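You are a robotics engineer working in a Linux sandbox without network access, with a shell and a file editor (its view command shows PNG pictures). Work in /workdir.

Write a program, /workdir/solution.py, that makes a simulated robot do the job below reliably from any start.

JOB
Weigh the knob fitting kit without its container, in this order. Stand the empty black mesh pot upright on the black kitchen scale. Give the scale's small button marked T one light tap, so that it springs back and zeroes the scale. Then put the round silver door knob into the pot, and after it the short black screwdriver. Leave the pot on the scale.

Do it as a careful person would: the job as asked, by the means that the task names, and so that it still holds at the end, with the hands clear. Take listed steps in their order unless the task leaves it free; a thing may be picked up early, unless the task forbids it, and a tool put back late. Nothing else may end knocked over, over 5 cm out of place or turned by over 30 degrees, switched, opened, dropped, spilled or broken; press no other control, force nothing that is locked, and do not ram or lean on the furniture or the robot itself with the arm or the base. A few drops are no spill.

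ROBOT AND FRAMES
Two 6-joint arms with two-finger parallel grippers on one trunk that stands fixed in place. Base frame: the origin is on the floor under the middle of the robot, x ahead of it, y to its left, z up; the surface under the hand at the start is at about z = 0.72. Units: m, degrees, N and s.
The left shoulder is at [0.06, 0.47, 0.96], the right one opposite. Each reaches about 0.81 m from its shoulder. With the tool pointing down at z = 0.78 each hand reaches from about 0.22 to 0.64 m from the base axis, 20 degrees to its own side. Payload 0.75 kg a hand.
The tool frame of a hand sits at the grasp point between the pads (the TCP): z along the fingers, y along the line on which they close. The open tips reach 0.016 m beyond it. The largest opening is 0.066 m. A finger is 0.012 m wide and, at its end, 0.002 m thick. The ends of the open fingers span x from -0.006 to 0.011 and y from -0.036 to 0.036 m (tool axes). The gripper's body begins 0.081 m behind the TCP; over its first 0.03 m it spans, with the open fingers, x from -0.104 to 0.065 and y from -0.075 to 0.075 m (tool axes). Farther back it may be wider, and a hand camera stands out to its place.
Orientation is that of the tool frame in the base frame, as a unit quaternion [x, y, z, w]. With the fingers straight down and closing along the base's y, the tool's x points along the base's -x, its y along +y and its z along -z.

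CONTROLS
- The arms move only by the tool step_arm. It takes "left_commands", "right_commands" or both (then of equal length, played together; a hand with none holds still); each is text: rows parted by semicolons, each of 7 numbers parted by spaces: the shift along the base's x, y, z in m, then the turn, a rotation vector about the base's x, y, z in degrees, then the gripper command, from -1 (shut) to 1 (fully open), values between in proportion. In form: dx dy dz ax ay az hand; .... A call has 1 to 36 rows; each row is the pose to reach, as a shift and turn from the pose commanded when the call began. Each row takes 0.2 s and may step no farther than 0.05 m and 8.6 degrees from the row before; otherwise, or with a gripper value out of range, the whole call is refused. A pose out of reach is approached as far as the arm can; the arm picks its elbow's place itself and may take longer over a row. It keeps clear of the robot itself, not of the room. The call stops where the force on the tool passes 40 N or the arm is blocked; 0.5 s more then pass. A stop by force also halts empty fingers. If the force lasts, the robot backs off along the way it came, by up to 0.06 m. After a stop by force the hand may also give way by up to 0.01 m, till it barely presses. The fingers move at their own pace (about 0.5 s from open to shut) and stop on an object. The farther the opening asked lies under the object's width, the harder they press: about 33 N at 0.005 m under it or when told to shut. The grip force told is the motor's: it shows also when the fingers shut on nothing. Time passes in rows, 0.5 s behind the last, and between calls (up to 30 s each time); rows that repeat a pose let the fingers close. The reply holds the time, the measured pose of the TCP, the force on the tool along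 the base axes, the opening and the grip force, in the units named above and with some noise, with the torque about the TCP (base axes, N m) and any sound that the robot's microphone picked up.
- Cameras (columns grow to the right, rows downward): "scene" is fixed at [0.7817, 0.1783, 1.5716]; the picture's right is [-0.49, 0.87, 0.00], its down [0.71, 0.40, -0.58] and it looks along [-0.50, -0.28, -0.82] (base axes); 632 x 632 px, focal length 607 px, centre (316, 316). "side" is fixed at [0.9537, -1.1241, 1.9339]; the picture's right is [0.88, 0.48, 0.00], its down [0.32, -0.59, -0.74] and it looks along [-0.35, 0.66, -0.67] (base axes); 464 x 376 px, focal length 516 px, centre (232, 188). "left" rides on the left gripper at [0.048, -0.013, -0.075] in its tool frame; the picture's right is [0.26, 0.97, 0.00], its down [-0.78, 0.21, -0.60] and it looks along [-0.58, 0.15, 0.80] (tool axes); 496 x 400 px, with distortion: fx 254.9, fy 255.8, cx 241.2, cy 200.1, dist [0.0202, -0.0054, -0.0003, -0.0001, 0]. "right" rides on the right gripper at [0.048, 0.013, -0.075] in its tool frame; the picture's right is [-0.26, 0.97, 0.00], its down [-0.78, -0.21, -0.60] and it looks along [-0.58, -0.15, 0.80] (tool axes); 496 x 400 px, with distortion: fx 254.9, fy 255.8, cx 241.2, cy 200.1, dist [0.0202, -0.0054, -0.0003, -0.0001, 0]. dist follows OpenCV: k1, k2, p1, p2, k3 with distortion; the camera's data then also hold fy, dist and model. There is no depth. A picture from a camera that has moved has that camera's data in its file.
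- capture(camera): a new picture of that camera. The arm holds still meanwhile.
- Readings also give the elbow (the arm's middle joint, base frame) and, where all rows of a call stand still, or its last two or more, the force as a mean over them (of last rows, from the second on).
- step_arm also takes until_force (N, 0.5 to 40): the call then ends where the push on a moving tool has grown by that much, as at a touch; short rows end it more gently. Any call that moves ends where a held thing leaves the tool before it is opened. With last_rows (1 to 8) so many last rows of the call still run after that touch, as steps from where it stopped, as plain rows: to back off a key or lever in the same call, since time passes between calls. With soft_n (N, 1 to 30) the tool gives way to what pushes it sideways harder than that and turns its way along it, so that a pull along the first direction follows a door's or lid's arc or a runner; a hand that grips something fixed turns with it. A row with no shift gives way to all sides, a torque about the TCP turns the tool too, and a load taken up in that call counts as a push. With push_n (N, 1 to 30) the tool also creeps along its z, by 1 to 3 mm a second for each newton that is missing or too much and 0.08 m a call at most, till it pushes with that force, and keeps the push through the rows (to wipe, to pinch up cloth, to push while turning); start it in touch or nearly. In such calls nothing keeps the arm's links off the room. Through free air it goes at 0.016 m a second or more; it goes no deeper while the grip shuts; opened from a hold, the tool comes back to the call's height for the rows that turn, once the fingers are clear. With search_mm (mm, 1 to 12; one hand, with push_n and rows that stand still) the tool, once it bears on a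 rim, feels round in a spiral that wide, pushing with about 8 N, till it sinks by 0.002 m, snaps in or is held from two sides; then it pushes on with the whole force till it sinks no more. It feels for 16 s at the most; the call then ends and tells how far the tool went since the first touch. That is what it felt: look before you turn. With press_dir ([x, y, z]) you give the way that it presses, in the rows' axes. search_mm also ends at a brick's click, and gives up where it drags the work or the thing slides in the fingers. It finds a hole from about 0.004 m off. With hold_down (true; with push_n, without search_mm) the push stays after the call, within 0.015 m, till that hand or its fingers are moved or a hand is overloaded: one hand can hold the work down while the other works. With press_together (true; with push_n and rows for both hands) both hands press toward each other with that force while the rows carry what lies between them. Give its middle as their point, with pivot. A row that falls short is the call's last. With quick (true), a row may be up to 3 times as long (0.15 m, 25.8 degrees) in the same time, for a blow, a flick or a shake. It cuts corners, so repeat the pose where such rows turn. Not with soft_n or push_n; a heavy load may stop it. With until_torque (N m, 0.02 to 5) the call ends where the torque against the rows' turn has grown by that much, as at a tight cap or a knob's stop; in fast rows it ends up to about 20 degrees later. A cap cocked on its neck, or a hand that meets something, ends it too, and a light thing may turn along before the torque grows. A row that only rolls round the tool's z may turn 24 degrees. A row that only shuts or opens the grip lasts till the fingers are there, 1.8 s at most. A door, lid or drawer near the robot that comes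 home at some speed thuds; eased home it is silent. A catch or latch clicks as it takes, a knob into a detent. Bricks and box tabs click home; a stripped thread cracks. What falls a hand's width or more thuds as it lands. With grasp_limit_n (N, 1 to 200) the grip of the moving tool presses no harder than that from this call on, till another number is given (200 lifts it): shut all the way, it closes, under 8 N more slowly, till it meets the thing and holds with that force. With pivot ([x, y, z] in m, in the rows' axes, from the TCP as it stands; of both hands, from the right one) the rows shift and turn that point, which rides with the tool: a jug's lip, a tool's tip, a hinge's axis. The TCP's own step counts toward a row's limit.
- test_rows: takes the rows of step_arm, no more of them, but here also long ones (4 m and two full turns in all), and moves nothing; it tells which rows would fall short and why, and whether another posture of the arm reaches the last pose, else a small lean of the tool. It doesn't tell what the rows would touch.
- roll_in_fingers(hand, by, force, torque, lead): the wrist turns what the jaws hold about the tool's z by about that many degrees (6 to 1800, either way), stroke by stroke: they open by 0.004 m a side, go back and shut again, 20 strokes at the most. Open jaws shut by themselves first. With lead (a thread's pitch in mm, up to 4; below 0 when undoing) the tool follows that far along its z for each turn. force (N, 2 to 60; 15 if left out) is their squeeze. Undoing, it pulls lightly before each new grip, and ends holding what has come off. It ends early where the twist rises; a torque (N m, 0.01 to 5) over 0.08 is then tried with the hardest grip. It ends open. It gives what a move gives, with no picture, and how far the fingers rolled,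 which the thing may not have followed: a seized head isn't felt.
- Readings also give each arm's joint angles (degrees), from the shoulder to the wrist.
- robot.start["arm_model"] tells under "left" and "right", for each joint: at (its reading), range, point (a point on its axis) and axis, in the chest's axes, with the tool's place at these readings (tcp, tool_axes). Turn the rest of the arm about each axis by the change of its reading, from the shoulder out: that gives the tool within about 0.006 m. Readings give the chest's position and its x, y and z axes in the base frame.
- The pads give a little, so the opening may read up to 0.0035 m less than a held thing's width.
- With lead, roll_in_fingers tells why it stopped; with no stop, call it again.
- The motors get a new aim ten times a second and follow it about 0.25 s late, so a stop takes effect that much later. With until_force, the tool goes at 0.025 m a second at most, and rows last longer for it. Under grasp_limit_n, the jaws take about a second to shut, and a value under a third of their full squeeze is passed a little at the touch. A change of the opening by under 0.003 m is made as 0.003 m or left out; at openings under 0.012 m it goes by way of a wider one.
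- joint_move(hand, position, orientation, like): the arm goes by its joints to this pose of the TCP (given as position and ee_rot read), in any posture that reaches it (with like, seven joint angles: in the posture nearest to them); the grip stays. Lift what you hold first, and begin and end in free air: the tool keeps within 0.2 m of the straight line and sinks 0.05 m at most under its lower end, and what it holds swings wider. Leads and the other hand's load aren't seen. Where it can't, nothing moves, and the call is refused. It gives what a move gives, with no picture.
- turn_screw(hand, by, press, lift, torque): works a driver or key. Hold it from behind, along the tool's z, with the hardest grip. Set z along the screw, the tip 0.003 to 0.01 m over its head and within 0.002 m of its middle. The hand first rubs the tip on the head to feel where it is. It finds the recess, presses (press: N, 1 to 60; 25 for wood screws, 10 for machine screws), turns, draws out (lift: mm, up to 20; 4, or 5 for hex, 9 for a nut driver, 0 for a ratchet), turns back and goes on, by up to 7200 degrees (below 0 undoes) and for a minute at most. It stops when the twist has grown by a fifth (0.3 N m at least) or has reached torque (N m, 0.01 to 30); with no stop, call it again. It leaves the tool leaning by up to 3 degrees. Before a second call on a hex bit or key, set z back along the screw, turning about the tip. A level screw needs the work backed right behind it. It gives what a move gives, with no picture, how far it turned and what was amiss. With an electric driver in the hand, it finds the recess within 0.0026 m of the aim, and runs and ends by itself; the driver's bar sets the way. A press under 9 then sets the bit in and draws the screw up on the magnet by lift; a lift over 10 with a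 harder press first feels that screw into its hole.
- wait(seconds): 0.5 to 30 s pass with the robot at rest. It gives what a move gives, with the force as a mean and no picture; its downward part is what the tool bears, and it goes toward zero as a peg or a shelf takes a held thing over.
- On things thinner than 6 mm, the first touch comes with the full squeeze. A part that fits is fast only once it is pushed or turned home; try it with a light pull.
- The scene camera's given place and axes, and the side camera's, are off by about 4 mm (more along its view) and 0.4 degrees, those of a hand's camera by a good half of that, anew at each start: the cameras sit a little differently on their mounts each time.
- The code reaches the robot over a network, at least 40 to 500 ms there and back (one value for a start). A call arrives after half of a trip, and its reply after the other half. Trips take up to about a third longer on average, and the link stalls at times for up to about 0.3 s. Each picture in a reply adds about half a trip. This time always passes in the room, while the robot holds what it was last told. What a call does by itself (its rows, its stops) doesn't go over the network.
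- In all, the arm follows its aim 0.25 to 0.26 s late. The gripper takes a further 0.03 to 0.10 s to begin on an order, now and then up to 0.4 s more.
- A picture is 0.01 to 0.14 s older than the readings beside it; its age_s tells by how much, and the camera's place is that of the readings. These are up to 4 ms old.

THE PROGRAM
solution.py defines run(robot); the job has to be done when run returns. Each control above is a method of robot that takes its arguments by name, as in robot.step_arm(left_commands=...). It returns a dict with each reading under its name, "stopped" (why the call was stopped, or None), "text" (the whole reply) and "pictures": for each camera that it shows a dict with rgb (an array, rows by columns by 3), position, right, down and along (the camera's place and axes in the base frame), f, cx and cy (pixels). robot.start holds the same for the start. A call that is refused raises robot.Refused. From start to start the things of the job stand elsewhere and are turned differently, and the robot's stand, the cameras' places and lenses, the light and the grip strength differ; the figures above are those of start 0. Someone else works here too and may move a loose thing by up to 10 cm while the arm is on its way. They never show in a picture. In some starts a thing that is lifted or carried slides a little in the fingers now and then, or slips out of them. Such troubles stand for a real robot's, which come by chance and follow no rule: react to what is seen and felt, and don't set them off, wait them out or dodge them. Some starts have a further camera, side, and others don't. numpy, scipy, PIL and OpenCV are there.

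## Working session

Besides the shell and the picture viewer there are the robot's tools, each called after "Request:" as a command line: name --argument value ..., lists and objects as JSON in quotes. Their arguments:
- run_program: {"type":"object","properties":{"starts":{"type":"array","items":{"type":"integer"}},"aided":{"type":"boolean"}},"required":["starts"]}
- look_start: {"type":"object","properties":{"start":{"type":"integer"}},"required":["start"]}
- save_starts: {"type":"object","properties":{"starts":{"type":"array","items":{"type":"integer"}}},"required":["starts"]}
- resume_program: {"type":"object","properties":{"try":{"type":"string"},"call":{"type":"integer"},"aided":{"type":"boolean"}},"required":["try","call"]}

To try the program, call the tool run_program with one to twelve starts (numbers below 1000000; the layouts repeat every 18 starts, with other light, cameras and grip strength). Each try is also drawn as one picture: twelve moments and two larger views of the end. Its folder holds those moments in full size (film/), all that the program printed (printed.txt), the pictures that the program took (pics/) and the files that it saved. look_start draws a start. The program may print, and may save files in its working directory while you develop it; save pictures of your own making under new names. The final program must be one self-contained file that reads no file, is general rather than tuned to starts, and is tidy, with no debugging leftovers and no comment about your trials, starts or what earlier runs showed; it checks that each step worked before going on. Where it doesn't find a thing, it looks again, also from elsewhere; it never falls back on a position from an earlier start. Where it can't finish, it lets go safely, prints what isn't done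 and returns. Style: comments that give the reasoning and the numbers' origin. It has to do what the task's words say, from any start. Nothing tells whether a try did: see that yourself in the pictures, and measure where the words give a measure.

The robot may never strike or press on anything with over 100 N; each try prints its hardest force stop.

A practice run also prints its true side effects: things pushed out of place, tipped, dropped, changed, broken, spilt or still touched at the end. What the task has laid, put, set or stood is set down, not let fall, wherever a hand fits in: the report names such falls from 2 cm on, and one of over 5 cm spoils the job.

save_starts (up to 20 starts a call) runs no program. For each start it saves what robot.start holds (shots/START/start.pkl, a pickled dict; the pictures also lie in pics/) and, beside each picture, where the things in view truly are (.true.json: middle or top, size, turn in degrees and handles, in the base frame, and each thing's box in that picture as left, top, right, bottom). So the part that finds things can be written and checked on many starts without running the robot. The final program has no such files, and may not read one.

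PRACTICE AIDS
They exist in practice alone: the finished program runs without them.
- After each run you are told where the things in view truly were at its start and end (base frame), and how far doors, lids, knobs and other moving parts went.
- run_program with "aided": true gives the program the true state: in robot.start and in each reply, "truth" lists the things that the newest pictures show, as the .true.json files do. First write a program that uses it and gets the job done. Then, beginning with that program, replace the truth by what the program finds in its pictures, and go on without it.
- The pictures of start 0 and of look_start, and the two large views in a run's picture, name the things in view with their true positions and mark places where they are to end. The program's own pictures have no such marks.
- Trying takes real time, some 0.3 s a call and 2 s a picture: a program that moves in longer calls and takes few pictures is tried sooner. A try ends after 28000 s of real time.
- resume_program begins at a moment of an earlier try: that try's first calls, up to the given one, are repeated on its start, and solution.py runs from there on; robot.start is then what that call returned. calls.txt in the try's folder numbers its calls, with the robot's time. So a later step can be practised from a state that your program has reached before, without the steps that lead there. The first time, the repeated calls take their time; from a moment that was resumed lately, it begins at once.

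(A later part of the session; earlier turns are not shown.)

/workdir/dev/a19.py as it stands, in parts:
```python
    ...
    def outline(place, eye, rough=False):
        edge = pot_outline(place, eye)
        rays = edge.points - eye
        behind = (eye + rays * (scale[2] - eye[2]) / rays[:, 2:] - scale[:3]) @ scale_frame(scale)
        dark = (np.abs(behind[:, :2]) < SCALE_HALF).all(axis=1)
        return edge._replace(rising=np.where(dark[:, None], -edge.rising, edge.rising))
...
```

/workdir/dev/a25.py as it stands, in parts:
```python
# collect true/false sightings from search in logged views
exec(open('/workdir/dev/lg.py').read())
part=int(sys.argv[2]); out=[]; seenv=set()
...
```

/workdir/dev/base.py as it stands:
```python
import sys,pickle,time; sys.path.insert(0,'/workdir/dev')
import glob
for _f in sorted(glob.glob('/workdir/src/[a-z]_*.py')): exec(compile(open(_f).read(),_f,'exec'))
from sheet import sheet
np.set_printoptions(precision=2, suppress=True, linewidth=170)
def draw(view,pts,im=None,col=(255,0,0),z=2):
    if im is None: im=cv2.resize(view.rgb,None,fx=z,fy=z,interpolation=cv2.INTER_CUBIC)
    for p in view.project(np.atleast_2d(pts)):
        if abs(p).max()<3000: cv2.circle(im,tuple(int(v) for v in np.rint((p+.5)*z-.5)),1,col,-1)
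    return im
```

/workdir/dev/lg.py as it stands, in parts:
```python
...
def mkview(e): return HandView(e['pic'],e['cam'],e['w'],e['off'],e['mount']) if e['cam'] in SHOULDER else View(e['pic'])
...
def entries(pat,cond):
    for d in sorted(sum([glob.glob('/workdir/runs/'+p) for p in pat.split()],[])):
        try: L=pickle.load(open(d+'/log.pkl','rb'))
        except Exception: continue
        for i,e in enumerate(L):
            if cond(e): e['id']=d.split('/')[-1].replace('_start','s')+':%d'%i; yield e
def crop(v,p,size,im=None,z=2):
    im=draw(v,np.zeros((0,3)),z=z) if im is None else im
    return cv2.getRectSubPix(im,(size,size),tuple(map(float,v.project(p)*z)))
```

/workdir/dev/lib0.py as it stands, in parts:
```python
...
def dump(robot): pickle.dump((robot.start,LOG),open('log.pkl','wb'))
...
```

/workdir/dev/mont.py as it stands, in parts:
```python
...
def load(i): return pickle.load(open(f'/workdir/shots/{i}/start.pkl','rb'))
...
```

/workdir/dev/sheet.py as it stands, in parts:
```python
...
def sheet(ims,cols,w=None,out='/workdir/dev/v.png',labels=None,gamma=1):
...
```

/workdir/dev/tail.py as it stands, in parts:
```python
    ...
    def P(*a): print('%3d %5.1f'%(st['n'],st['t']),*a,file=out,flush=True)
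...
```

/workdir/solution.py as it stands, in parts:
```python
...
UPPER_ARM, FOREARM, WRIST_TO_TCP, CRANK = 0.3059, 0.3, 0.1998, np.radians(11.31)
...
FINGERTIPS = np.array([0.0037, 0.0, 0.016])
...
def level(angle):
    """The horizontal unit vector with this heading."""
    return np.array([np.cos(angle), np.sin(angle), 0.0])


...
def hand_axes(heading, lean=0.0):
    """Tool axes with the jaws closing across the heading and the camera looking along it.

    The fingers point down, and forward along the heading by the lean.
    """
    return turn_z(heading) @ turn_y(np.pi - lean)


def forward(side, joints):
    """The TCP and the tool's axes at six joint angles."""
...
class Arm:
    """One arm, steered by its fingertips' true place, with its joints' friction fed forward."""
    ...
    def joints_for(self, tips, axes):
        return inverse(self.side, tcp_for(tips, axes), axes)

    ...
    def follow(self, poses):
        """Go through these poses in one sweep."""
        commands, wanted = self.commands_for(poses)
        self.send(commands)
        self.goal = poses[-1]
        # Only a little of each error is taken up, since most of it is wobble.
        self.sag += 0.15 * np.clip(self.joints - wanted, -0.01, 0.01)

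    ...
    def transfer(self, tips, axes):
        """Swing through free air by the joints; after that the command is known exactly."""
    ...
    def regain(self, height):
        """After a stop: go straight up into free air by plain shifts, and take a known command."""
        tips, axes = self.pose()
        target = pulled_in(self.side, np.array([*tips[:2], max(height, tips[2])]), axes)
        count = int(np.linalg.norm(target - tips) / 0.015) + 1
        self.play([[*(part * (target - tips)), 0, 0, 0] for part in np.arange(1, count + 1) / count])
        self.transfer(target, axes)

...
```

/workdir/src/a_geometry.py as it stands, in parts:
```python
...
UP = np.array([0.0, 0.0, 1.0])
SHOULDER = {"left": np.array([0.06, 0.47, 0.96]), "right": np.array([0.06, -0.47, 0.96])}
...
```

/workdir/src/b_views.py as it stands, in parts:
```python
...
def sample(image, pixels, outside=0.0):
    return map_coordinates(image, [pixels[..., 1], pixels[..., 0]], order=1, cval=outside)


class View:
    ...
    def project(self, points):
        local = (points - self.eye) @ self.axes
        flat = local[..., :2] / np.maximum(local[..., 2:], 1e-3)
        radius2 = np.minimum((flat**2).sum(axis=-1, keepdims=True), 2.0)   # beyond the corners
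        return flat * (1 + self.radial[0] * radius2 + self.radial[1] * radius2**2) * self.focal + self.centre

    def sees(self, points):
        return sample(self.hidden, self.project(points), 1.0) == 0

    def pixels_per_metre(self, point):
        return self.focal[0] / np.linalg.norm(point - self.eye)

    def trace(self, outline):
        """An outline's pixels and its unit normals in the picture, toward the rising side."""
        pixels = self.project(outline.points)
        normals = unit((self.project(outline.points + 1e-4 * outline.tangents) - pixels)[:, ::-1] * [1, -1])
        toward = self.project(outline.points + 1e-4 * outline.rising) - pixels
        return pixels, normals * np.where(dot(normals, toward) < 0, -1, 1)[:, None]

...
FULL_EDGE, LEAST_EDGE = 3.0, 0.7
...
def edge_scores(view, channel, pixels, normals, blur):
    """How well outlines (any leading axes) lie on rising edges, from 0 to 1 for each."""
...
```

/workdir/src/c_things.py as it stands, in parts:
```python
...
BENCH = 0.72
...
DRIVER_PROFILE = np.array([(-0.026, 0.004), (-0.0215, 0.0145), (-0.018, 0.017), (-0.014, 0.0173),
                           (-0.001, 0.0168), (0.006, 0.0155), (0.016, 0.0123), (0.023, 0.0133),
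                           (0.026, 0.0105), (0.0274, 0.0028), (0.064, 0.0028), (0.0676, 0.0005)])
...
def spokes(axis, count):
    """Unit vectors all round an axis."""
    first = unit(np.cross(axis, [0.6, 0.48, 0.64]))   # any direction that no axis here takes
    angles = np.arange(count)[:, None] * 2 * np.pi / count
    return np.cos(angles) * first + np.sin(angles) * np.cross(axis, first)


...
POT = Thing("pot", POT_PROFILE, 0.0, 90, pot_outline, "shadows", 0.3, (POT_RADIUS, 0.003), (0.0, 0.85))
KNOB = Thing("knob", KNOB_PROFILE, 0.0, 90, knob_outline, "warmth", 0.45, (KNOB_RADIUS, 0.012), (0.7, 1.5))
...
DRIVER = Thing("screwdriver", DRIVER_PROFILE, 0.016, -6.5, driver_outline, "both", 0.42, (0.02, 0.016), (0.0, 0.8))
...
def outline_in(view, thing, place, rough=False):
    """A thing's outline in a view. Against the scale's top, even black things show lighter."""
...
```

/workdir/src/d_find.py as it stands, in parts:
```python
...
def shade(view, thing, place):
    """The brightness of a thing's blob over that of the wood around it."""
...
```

```bash
cd /workdir && export OMP_NUM_THREADS=1 && cat > dev/a26.py <<'E'
exec(open('/workdir/dev/lg.py').read())
S=pickle.load(open('/tmp/sight0.pkl','rb'))+pickle.load(open('/tmp/sight1.pkl','rb')); ids={s[0] for s in S}
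TH={t.name:t for t in(POT,KNOB,DRIVER)}; R=[]
for e in entries('011_* 010_*',lambda e:True):
    if e['id'] not in ids: continue
    v=mkview(e); v.scale=e['places']['scale']
    for id,n,s,g,d in S:
        if id!=e['id']: continue
        th=TH[n]; p=s[0]; o=outline_in(v,th,p); px,nr=v.trace(o); blur=max(1,.0006*v.pixels_per_metre(p[:3])); sc=[]
        for FULL_EDGE in(3.,1.8,1.2): sc.append(edge_scores(v,th.channel,px[o.shown],nr[o.shown],blur))
        mid=np.r_[p[:2],BENCH+th.blob[1]]; ring=th.blob[0]*spokes(UP,24)
        f=lambda ch,P: sample(v.images[ch],v.project(P[v.sees(P)]))
        ins=np.concatenate([mid+.3*ring,mid+.6*ring]); 
        if th is DRIVER:
            side=np.cross(UP,p[3:]); st=np.linspace(-.015,.06,12)[:,None]; rr=np.interp(st,*DRIVER_PROFILE.T)+.008
            outp=np.concatenate([p[:3]+st*p[3:]+rr*side,p[:3]+st*p[3:]-rr*side,[p[:3]-.036*p[3:]]*2,[p[:3]+.078*p[3:]]*2])
        else: outp=mid+1.6*ring
        wi,wo=f('warmth',ins),f('warmth',outp)
        if not len(wi) or not len(wo): continue
        R.append((id,n,'fix' if e['cam'] not in SHOULDER else 'far' if v.eye[2]>.93+.06*(th is POT) else 'near',g,d,s[2],*sc,np.median(wi),np.percentile(wo,25)-np.median(wi),np.percentile(wo,75)-np.percentile(wo,20),shade(v,th,p)))
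pickle.dump(R,open('/tmp/R.pkl','wb'))
for n in TH:
    for k in('fix','far','near'):
        T=np.array([r[5:] for r in R if r[1]==n and r[2]==k and r[3] and r[5]>.6]); F=sorted([r for r in R if r[1]==n and r[2]==k and not r[3] and r[4]>.025],key=lambda r:-r[7])
        if len(T): print(n,k,len(T),'TRUE min',T.min(0),'med',np.median(T,0),'max',T.max(0)[4:])
        for r in F[:5]: print('     false',r[0],'d%.2f'%r[4],np.array(r[5:]))
E
python3 dev/a26.py
```

```text
pot fix 19 TRUE min [ 1.    0.68  0.71  0.72 -1.29 -0.41  0.19  0.46] med [1.   0.92 0.93 0.94 1.26 4.26 0.42 0.56] max [2.51 4.72 4.89 0.82]
     false 011s6:20 d0.46 [ 0.55  0.4   0.47  0.5   6.08 -4.44  4.57  0.6 ]
     false 011s6:9 d0.74 [ 0.55  0.4   0.46  0.49  6.06 -4.43  4.52  0.6 ]
     false 011s10:20 d0.50 [ 0.69  0.32  0.37  0.4   3.55 -6.41  5.11  0.6 ]
     false 011s11:9 d0.64 [ 1.    0.33  0.36  0.38  0.74 -1.02  1.05  0.68]
     false 011s10:9 d0.77 [ 0.69  0.31  0.36  0.38  3.24 -6.17  5.27  0.59]
pot far 14 TRUE min [0.86 0.79 0.84 0.85 0.35 2.1  0.29 0.56] med [0.99 0.89 0.92 0.93 1.69 4.12 0.67 0.61] max [3.89 4.38 2.65 0.64]
pot near 4 TRUE min [0.64 0.6  0.65 0.67 0.27 3.12 0.54 0.76] med [0.72 0.81 0.86 0.88 1.8  4.06 0.99 0.79] max [3.69 4.21 1.83 0.83]
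     false 010s4:23 d0.30 [ 1.    0.57  0.63  0.66  8.61 -3.69  1.79  0.58]
     false 010s5:23 d0.47 [ 0.99  0.44  0.54  0.6  -1.7   3.    3.67  0.57]
     false 010s2:22 d0.31 [ 0.67  0.33  0.4   0.44  4.47 -1.05  0.48  0.48]
     false 010s3:46 d0.47 [ 0.59  0.31  0.38  0.45 -3.67  9.1   2.48  0.63]
     false 010s4:23 d0.25 [ 1.    0.28  0.31  0.33  3.41 -0.06  2.85  0.54]
knob fix 37 TRUE min [ 1.    0.39  0.45  0.46  0.22 -2.    0.18  0.77] med [1.   0.73 0.9  0.94 3.04 1.74 0.46 0.88] max [5.19 4.5  4.44 0.97]
     false 011s6:20 d0.42 [ 0.56  0.72  0.75  0.75 -4.4   3.71  6.97  0.78]
     false 011s6:9 d0.42 [ 0.58  0.71  0.75  0.75 -4.27  3.6   6.96  0.78]
     false 011s10:9 d0.44 [ 0.41  0.68  0.71  0.72 -6.64  5.44  2.97  0.75]
     false 011s10:20 d0.44 [ 0.38  0.63  0.68  0.68 -6.85  5.72  2.36  0.77]
     false 011s6:9 d0.35 [ 1.    0.49  0.61  0.65 -5.25 -0.46 12.14  0.86]
knob far 9 TRUE min [1.   0.64 0.8  0.82 1.69 3.21 0.24 0.76] med [1.   0.75 0.95 1.   2.55 3.4  0.58 0.8 ] max [3.04 4.11 0.7  0.87]
     false 011s10:31 d0.37 [ 0.57  0.62  0.64  0.66 -4.45  5.68  2.95  0.95]
     false 011s6:21 d0.33 [ 0.52  0.6   0.61  0.63 -3.57  6.19  1.41  1.03]
     false 011s11:35 d0.49 [ 1.    0.56  0.59  0.6  -5.53 -0.84 11.37  0.86]
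     false 010s3:34 d0.48 [ 0.58  0.5   0.58  0.64 -5.89  1.48  6.57  0.99]
     false 011s10:23 d0.38 [ 0.73  0.46  0.57  0.6  -6.18  3.93  5.48  1.01]
knob near 8 TRUE min [1.   0.56 0.81 0.86 2.26 2.62 0.24 0.74] med [1.   0.69 0.88 0.95 2.85 3.04 0.42 0.81] max [4.23 3.54 1.06 0.89]
     false 010s1:22 d0.41 [ 0.64  0.5   0.62  0.68  2.75 -1.23  2.09  1.06]
     false 010s1:22 d0.39 [ 0.64  0.46  0.49  0.53  2.8  -1.79  2.07  0.97]
     false 011s10:25 d0.38 [ 1.    0.31  0.41  0.45 -6.05 -0.71  7.64  1.01]
     false 011s10:22 d0.41 [ 0.44  0.36  0.41  0.42 -6.95 -0.46  8.1   0.86]
     false 010s1:11 d0.45 [ 1.    0.31  0.4   0.42  0.35 -0.07  4.74  0.74]
screwdriver fix 44 TRUE min [ 1.    0.45  0.6   0.64 -1.35 -0.7   0.18  0.42] med [1.   0.66 0.77 0.86 1.99 3.36 0.73 0.6 ] max [3.95 3.99 4.35 0.64]
     false 010s5:9 d0.34 [ 0.55  0.6   0.78  0.84 -6.86  3.59  4.6   0.77]
     false 010s5:21 d0.34 [ 0.58  0.6   0.78  0.84 -6.82  4.49  4.71  0.77]
     false 011s6:20 d0.30 [0.67 0.63 0.75 0.84 2.87 1.05 4.46 0.49]
     false 011s6:9 d0.30 [0.68 0.62 0.75 0.84 2.95 1.06 4.31 0.49]
     false 011s6:9 d0.30 [ 0.68  0.59  0.71  0.79  2.95 -0.86  4.5   0.49]
screwdriver far 23 TRUE min [ 0.65  0.44  0.56  0.62  1.12 -0.04  0.12  0.5 ] med [1.   0.67 0.84 0.88 2.31 3.99 0.41 0.58] max [2.73 4.55 3.52 0.64]
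     false 010s5:22 d0.27 [0.51 0.54 0.74 0.8  1.85 3.17 0.43 0.52]
     false 011s11:59 d0.11 [0.53 0.48 0.72 0.82 4.04 0.44 0.55 0.49]
     false 010s3:46 d0.25 [ 0.68  0.56  0.68  0.72  2.93 -6.15  7.19  0.61]
     false 010s3:34 d0.25 [ 0.68  0.58  0.68  0.71  2.95 -2.48  6.08  0.59]
     false 010s3:36 d0.25 [ 0.68  0.57  0.67  0.7   2.94 -2.32  5.57  0.58]
screwdriver near 16 TRUE min [0.66 0.41 0.6  0.64 0.84 0.89 0.27 0.48] med [0.79 0.55 0.77 0.88 2.37 4.16 0.42 0.59] max [2.58 4.31 4.01 0.65]
     false 010s3:11 d0.54 [ 0.6   0.58  0.65  0.67  3.14 -1.71  5.17  0.73]
     false 010s1:22 d0.20 [ 0.8   0.49  0.63  0.75  3.94 -1.21  2.46  0.49]
     false 011s6:30 d0.43 [ 0.52  0.5   0.63  0.68 -4.5   4.37  4.67  0.74]
     false 010s1:11 d0.38 [ 0.66  0.54  0.62  0.65  0.67 -0.16  4.92  0.75]
     false 011s16:11 d0.64 [0.67 0.54 0.6  0.62 1.24 0.37 4.66 0.69]
```

```bash
cd /workdir && python3 - <<'E'
import pickle,numpy as np
np.set_printoptions(precision=2,suppress=True,linewidth=170)
R=pickle.load(open('/tmp/R.pkl','rb'))
for n in('pot','knob','screwdriver'):
    for ks in(('fix',),('far','near')):
        T=sorted([r for r in R if r[1]==n and r[2] in ks and r[3] and r[5]>.85],key=lambda r:r[7]); F=sorted([r for r in R if r[1]==n and r[2] in ks and not r[3] and r[4]>.025 and r[5]>.85 and r[9]>-2.5],key=lambda r:-r[7])
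        print(n,ks,len(T),len(F))
        for r in T[:4]: print('     true ',r[0],'d%.3f'%r[4],np.array(r[5:]))
        for r in F[:4]: print('     false',r[0],'d%.2f'%r[4],np.array(r[5:]))
E
```

```text
pot ('fix',) 19 6
     true  011s10:9 d0.005 [1.   0.68 0.71 0.72 1.1  4.72 0.19 0.54]
     true  010s4:9 d0.003 [1.   0.69 0.76 0.8  1.28 4.4  0.42 0.82]
     true  010s0:9 d0.011 [1.   0.73 0.76 0.78 0.7  4.32 0.36 0.6 ]
     true  011s11:9 d0.003 [1.   0.79 0.81 0.81 0.22 4.21 0.49 0.59]
     false 011s11:9 d0.64 [ 1.    0.33  0.36  0.38  0.74 -1.02  1.05  0.68]
     false 010s3:9 d0.18 [ 1.    0.33  0.34  0.34  3.73 -2.2   4.39  0.36]
     false 010s3:23 d0.31 [ 1.    0.32  0.33  0.32  3.68 -2.12  4.14  0.36]
     false 011s11:17 d0.44 [ 1.    0.26  0.32  0.36  1.38 -1.54  0.98  0.67]
pot ('far', 'near') 14 4
     true  011s6:12 d0.003 [1.   0.79 0.84 0.86 2.37 3.52 1.21 0.56]
     true  010s5:10 d0.002 [0.87 0.82 0.85 0.85 1.53 4.12 0.58 0.62]
     true  010s0:13 d0.002 [1.   0.81 0.85 0.86 0.57 4.1  0.45 0.64]
     true  011s16:10 d0.003 [0.95 0.85 0.86 0.87 1.53 3.96 0.57 0.6 ]
     false 010s4:23 d0.30 [ 1.    0.57  0.63  0.66  8.61 -3.69  1.79  0.58]
     false 010s5:23 d0.47 [ 0.99  0.44  0.54  0.6  -1.7   3.    3.67  0.57]
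     false 010s4:23 d0.25 [ 1.    0.28  0.31  0.33  3.41 -0.06  2.85  0.54]
     false 010s2:22 d0.30 [ 1.    0.25  0.29  0.31  4.23 -0.05  2.52  0.71]
knob ('fix',) 37 23
     true  011s11:8 d0.004 [ 1.    0.39  0.45  0.46  2.93 -2.    4.44  0.83]
     true  010s1:20 d0.009 [1.   0.47 0.6  0.67 4.34 0.   1.9  0.84]
     true  010s1:9 d0.009 [ 1.    0.48  0.61  0.68  4.39 -0.07  1.9   0.84]
     true  010s0:9 d0.009 [1.   0.54 0.68 0.73 3.04 1.74 0.8  0.88]
     false 011s11:9 d0.27 [ 1.    0.36  0.49  0.57 -0.08  0.73  2.18  0.96]
     false 010s5:8 d0.13 [1.   0.42 0.47 0.5  0.01 0.02 4.7  1.  ]
     false 010s5:20 d0.13 [ 1.    0.42  0.47  0.5   0.01 -0.    4.7   1.  ]
     false 011s11:17 d0.40 [ 1.    0.33  0.45  0.52 -0.38  0.14  2.16  0.93]
knob ('far', 'near') 17 40
     true  011s11:18 d0.001 [1.   0.64 0.8  0.82 1.69 3.36 0.59 0.86]
     true  010s5:23 d0.002 [1.   0.56 0.81 0.88 2.95 2.99 0.38 0.85]
     true  011s11:19 d0.001 [1.   0.64 0.82 0.86 2.37 2.87 0.39 0.89]
     true  010s2:22 d0.001 [1.   0.6  0.82 0.88 4.23 2.77 0.57 0.79]
     false 011s10:24 d0.44 [ 1.    0.45  0.51  0.57  0.91 -5.   10.02  0.75]
     false 011s11:32 d0.56 [ 1.    0.43  0.48  0.54  0.32 -5.24 10.02  0.78]
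     false 010s3:10 d0.41 [1.   0.3  0.46 0.55 1.47 0.24 4.54 0.75]
     false 010s4:10 d0.41 [1.   0.31 0.45 0.51 1.37 0.32 4.05 0.73]
screwdriver ('fix',) 44 56
     true  010s3:22 d0.007 [1.   0.45 0.6  0.66 2.54 2.78 2.71 0.54]
     true  011s11:16 d0.009 [ 1.    0.52  0.6   0.65  2.15 -0.7   4.35  0.46]
     true  011s6:19 d0.016 [1.   0.47 0.61 0.64 3.87 1.87 2.63 0.44]
     true  011s11:8 d0.009 [ 1.    0.51  0.61  0.65  2.04 -0.41  4.33  0.46]
     false 010s0:8 d0.45 [1.   0.48 0.66 0.71 0.76 0.95 3.94 0.62]
     false 010s4:8 d0.45 [1.   0.44 0.62 0.69 1.24 0.14 4.84 0.63]
     false 010s4:9 d0.24 [ 1.    0.5   0.61  0.65  0.34 -0.48  7.63  0.61]
     false 010s4:21 d0.24 [ 1.    0.49  0.6   0.63  0.46 -0.88  7.68  0.62]
screwdriver ('far', 'near') 21 86
     true  011s6:30 d0.001 [1.   0.64 0.77 0.8  2.58 4.31 0.48 0.48]
     true  011s10:31 d0.008 [1.   0.57 0.78 0.84 2.69 2.71 2.1  0.5 ]
     true  010s0:36 d0.005 [1.   0.67 0.78 0.82 2.31 3.7  0.49 0.59]
     true  010s1:21 d0.004 [1.   0.64 0.8  0.9  2.33 3.19 1.8  0.54]
     false 011s11:59 d0.21 [1.   0.49 0.65 0.74 2.6  0.09 2.63 0.56]
     false 010s1:21 d0.18 [ 1.    0.47  0.63  0.71  4.2  -0.33  3.29  0.53]
     false 011s10:31 d0.14 [ 1.    0.46  0.61  0.69  4.48 -0.88  3.26  0.56]
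     false 010s4:22 d0.22 [ 1.    0.46  0.6   0.64  4.54 -1.76  3.49  0.51]
```

```bash
cd /workdir && export OMP_NUM_THREADS=1 && cat > dev/a27.py <<'E'
exec(open('/workdir/dev/lg.py').read())
S=pickle.load(open('/tmp/sight0.pkl','rb'))+pickle.load(open('/tmp/sight1.pkl','rb'))
F=sorted([s for s in S if s[1]=='screwdriver' and not s[3] and s[4]>.025 and s[2][2]>.85],key=lambda s:-s[2][1])
pick={}
for s in F:
    if len(pick)<15: pick.setdefault(s[0],s)
ims=[];lab=[]
for e in entries('011_* 010_*',lambda e:True):
    if e['id'] in pick:
        v=mkview(e); p=pick[e['id']][2][0]; z=int(max(2,min(8,2500/v.pixels_per_metre(p[:3])))); o=DRIVER.outline(p,v.eye); im=draw(v,o.points[o.shown],z=z); ims.append(crop(v,p[:3]+.02*p[3:],300,im,z)); lab.append(e['id']+' %.2f'%pick[e['id']][2][1])
sheet(ims,5,labels=lab,gamma=.8)
E
python3 dev/a27.py
```

```text
(no output)
```

View /workdir/dev/v.png

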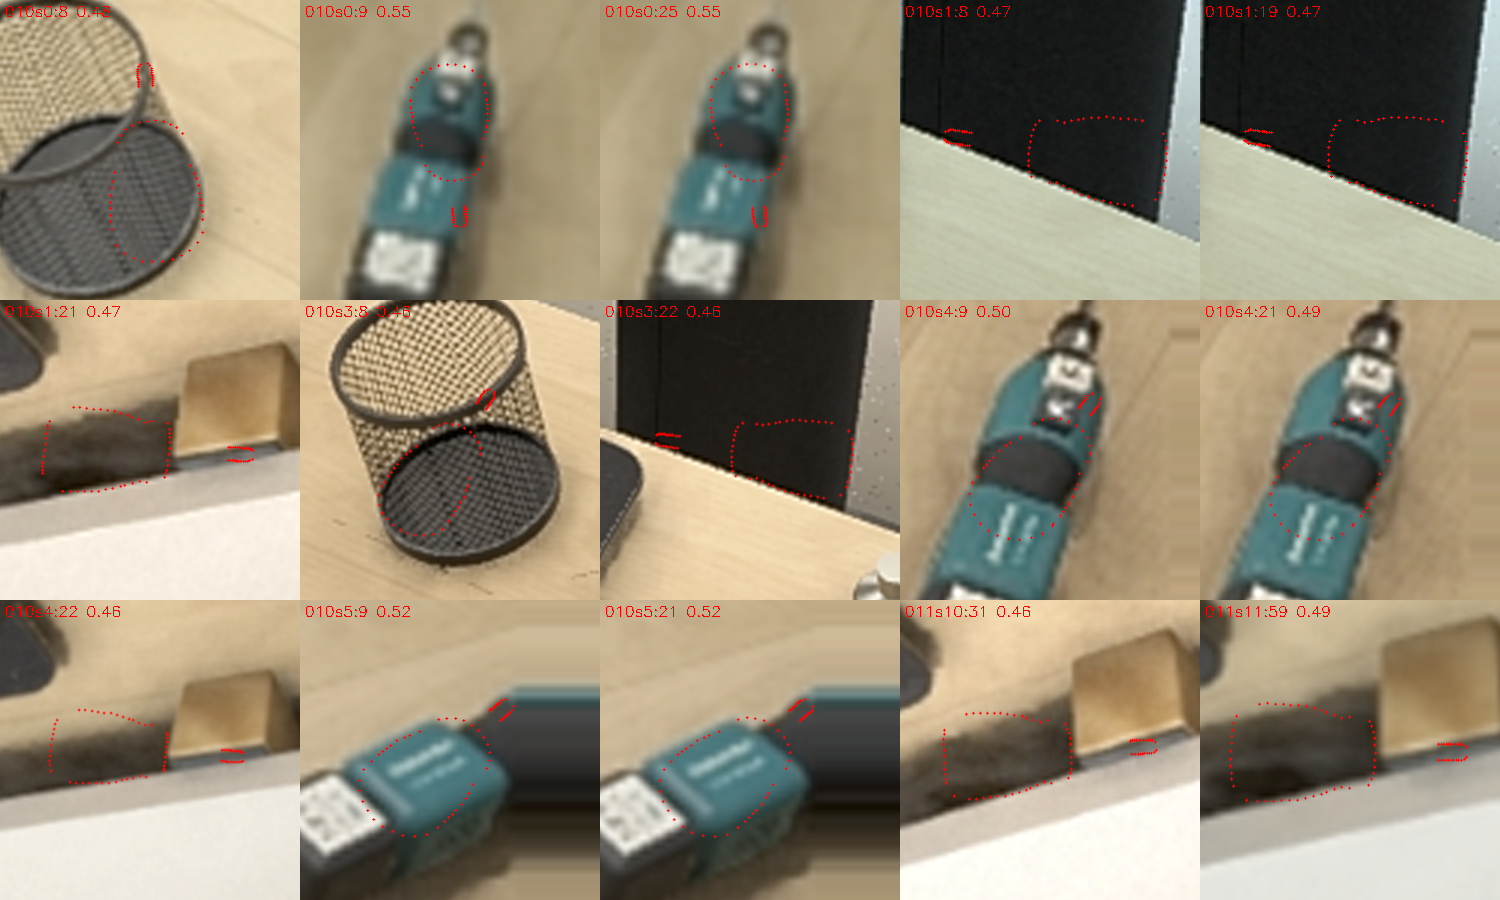

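```bash
cd /workdir && cat > dev/e7.py <<'E'

def run(robot):
    out=open('o.txt','w'); A=Arm(robot,'left'); last={}
    n0=A.note
    def note(r): last.update(r); n0(r)
    A.note=note
    axes=hand_axes(np.radians(-50),np.radians(15))
    def pose(q): 
        t,a=forward('left',q); return t+a@FINGERTIPS,a
    def at(reach,z=.89):
        w=z+.216*np.cos(np.radians(15))-.96; tips=SHOULDER['left']*[1,1,0]+(np.sqrt(reach**2-w*w)+.216*np.sin(np.radians(15)))*level(np.radians(-50))+z*UP; return tips,axes
    A.transfer(*at(.5))
    for reach in(.592,.585,.575):
        for rate in(.5,1.5,3.,5.):
            try:
                q0=A.joints_for(*at(reach)); qa=A.joints_for(*A.goal)
                A.follow([pose(qa+p*(q0-qa)) for p in (1-np.cos(np.pi*np.arange(1,13)/12))/2]); f0=np.array(last['left_wrist_force'])
                d=A.joints_for(*at(.5))-q0; d/=abs(np.degrees(d[2]))
                A.follow([pose(q0+d*rate*k) for k in (1,2,3,4)]); s='ok'
            except Setback as e: s=str(e)[13:40]; 
            f=np.array(last['left_wrist_force'])
            print(reach,rate,s,'out',f0.round(),round(np.linalg.norm(f0)),'back',f.round(),round(np.linalg.norm(f)),'bend %.0f'%np.degrees(A.joints[2]-CRANK),file=out,flush=True)
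            if A.command is None: A.regain(.89)
E
cat src/[a-e]_*.py dev/e7.py > solution.py
```

```text
(no output)
```

Request:
run_program --starts '[11]' --aided true

```text
start 11: the program ran to its end; ended at 58 s after 33 calls; force stops 5, the hardest at 40 N; side effects: none; picture: runs/012_start11/film.png
truly, at the start (base frame, m): pen pot middle [0.421, -0.263, 0.769], turned 0.0 degrees; kitchen scale pan top [0.468, 0.0, 0.738], turned -90.0 degrees; kitchen scale tare button middle [0.364, -0.055, 0.739], slid to -0.0 (shut 0.0, open 0.002); spare door knob middle [0.549, 0.124, 0.734], turned -77.0 degrees; stubby screwdriver middle [0.53, 0.248, 0.736], turned -85.0 degrees; kitchen scale middle [0.45, 0.0, 0.729], turned -90.0 degrees
truly, at the end (base frame, m): pen pot middle [0.421, -0.263, 0.769], turned 0.0 degrees; kitchen scale pan top [0.468, 0.0, 0.738], turned -90.0 degrees; kitchen scale tare button middle [0.364, -0.055, 0.739], slid to -0.0 (shut 0.0, open 0.002); spare door knob middle [0.549, 0.124, 0.734], turned -77.0 degrees; stubby screwdriver middle [0.53, 0.248, 0.736], turned -85.0 degrees; kitchen scale middle [0.45, 0.0, 0.729], turned -90.0 degrees; padded batten middle [0.75, 0.145, 0.743], turned -91.0 degrees; left door panel middle [0.746, -0.125, 0.78], turned 1.0 degrees; padded batten middle [0.75, -0.215, 0.743], turned -89.0 degrees
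truly, parts that move: kitchen scale tare button slides from 0 (shut) to 2 (open) mm: -0 at the start, -0 to -0 on the way, -0 at the end
```

```bash
cd /workdir && cat runs/012_start11/o.txt
```

```text
0.592 0.5 stopped in row 4 (left hand out [-24.  28.  -4.] 37 back [-7. 11. -4.] 14 bend 23
0.592 1.5 stopped in row 3 (left hand out [-10.  12.  -1.] 16 back [-16.  19.  -4.] 25 bend 23
0.592 3.0 ok out [-24.  27.  -6.] 37 back [ 24. -29.   3.] 38 bend 33
0.592 5.0 stopped in row 3 (left hand out [-8. 10.  1.] 13 back [-23.  29.  -4.] 37 bend 25
0.585 0.5 stopped in row 6 (left hand out [-8. 10.  1.] 13 back [ 5. -5.  2.] 7 bend 25
0.585 1.5 stopped in row 11 (left han out [-8. 10.  1.] 13 back [ 6. -6.  2.] 9 bend 26
0.585 3.0 ok out [ 3. -4. -4.] 6 back [ 22. -25.   2.] 33 bend 39
0.585 5.0 ok out [-22.  26.  -5.] 35 back [ 18. -21.   0.] 28 bend 48
0.575 0.5 ok out [-21.  25.  -5.] 33 back [ 24. -28.   2.] 37 bend 36
0.575 1.5 ok out [-20.  23.  -4.] 30 back [ 21. -26.   2.] 34 bend 40
0.575 3.0 ok out [-22.  25.  -5.] 34 back [ 19. -22.   1.] 29 bend 47
0.575 5.0 ok out [-22.  26.  -5.] 34 back [ 17. -22.  -0.] 28 bend 55
```

```bash
cd /workdir && ls && wc -l src/* && cat dev/mk.sh
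```

```text
__pycache__
dev
old
pics
runs
shots
solution.py
src
start0
  114 src/a_geometry.py
  185 src/b_views.py
  193 src/c_things.py
  116 src/d_find.py
  182 src/e_arm.py
   84 src/f_calib.py
  220 src/g_plan.py
  337 src/h_job.py
 1431 total
#!/bin/bash
cd /workdir; if [ "$1" = final ]; then cat src/[a-z]_*.py > solution.py; else cat src/[a-z]_*.py dev/tail.py > solution.py; fi; python3 -m py_compile solution.py && echo built
```

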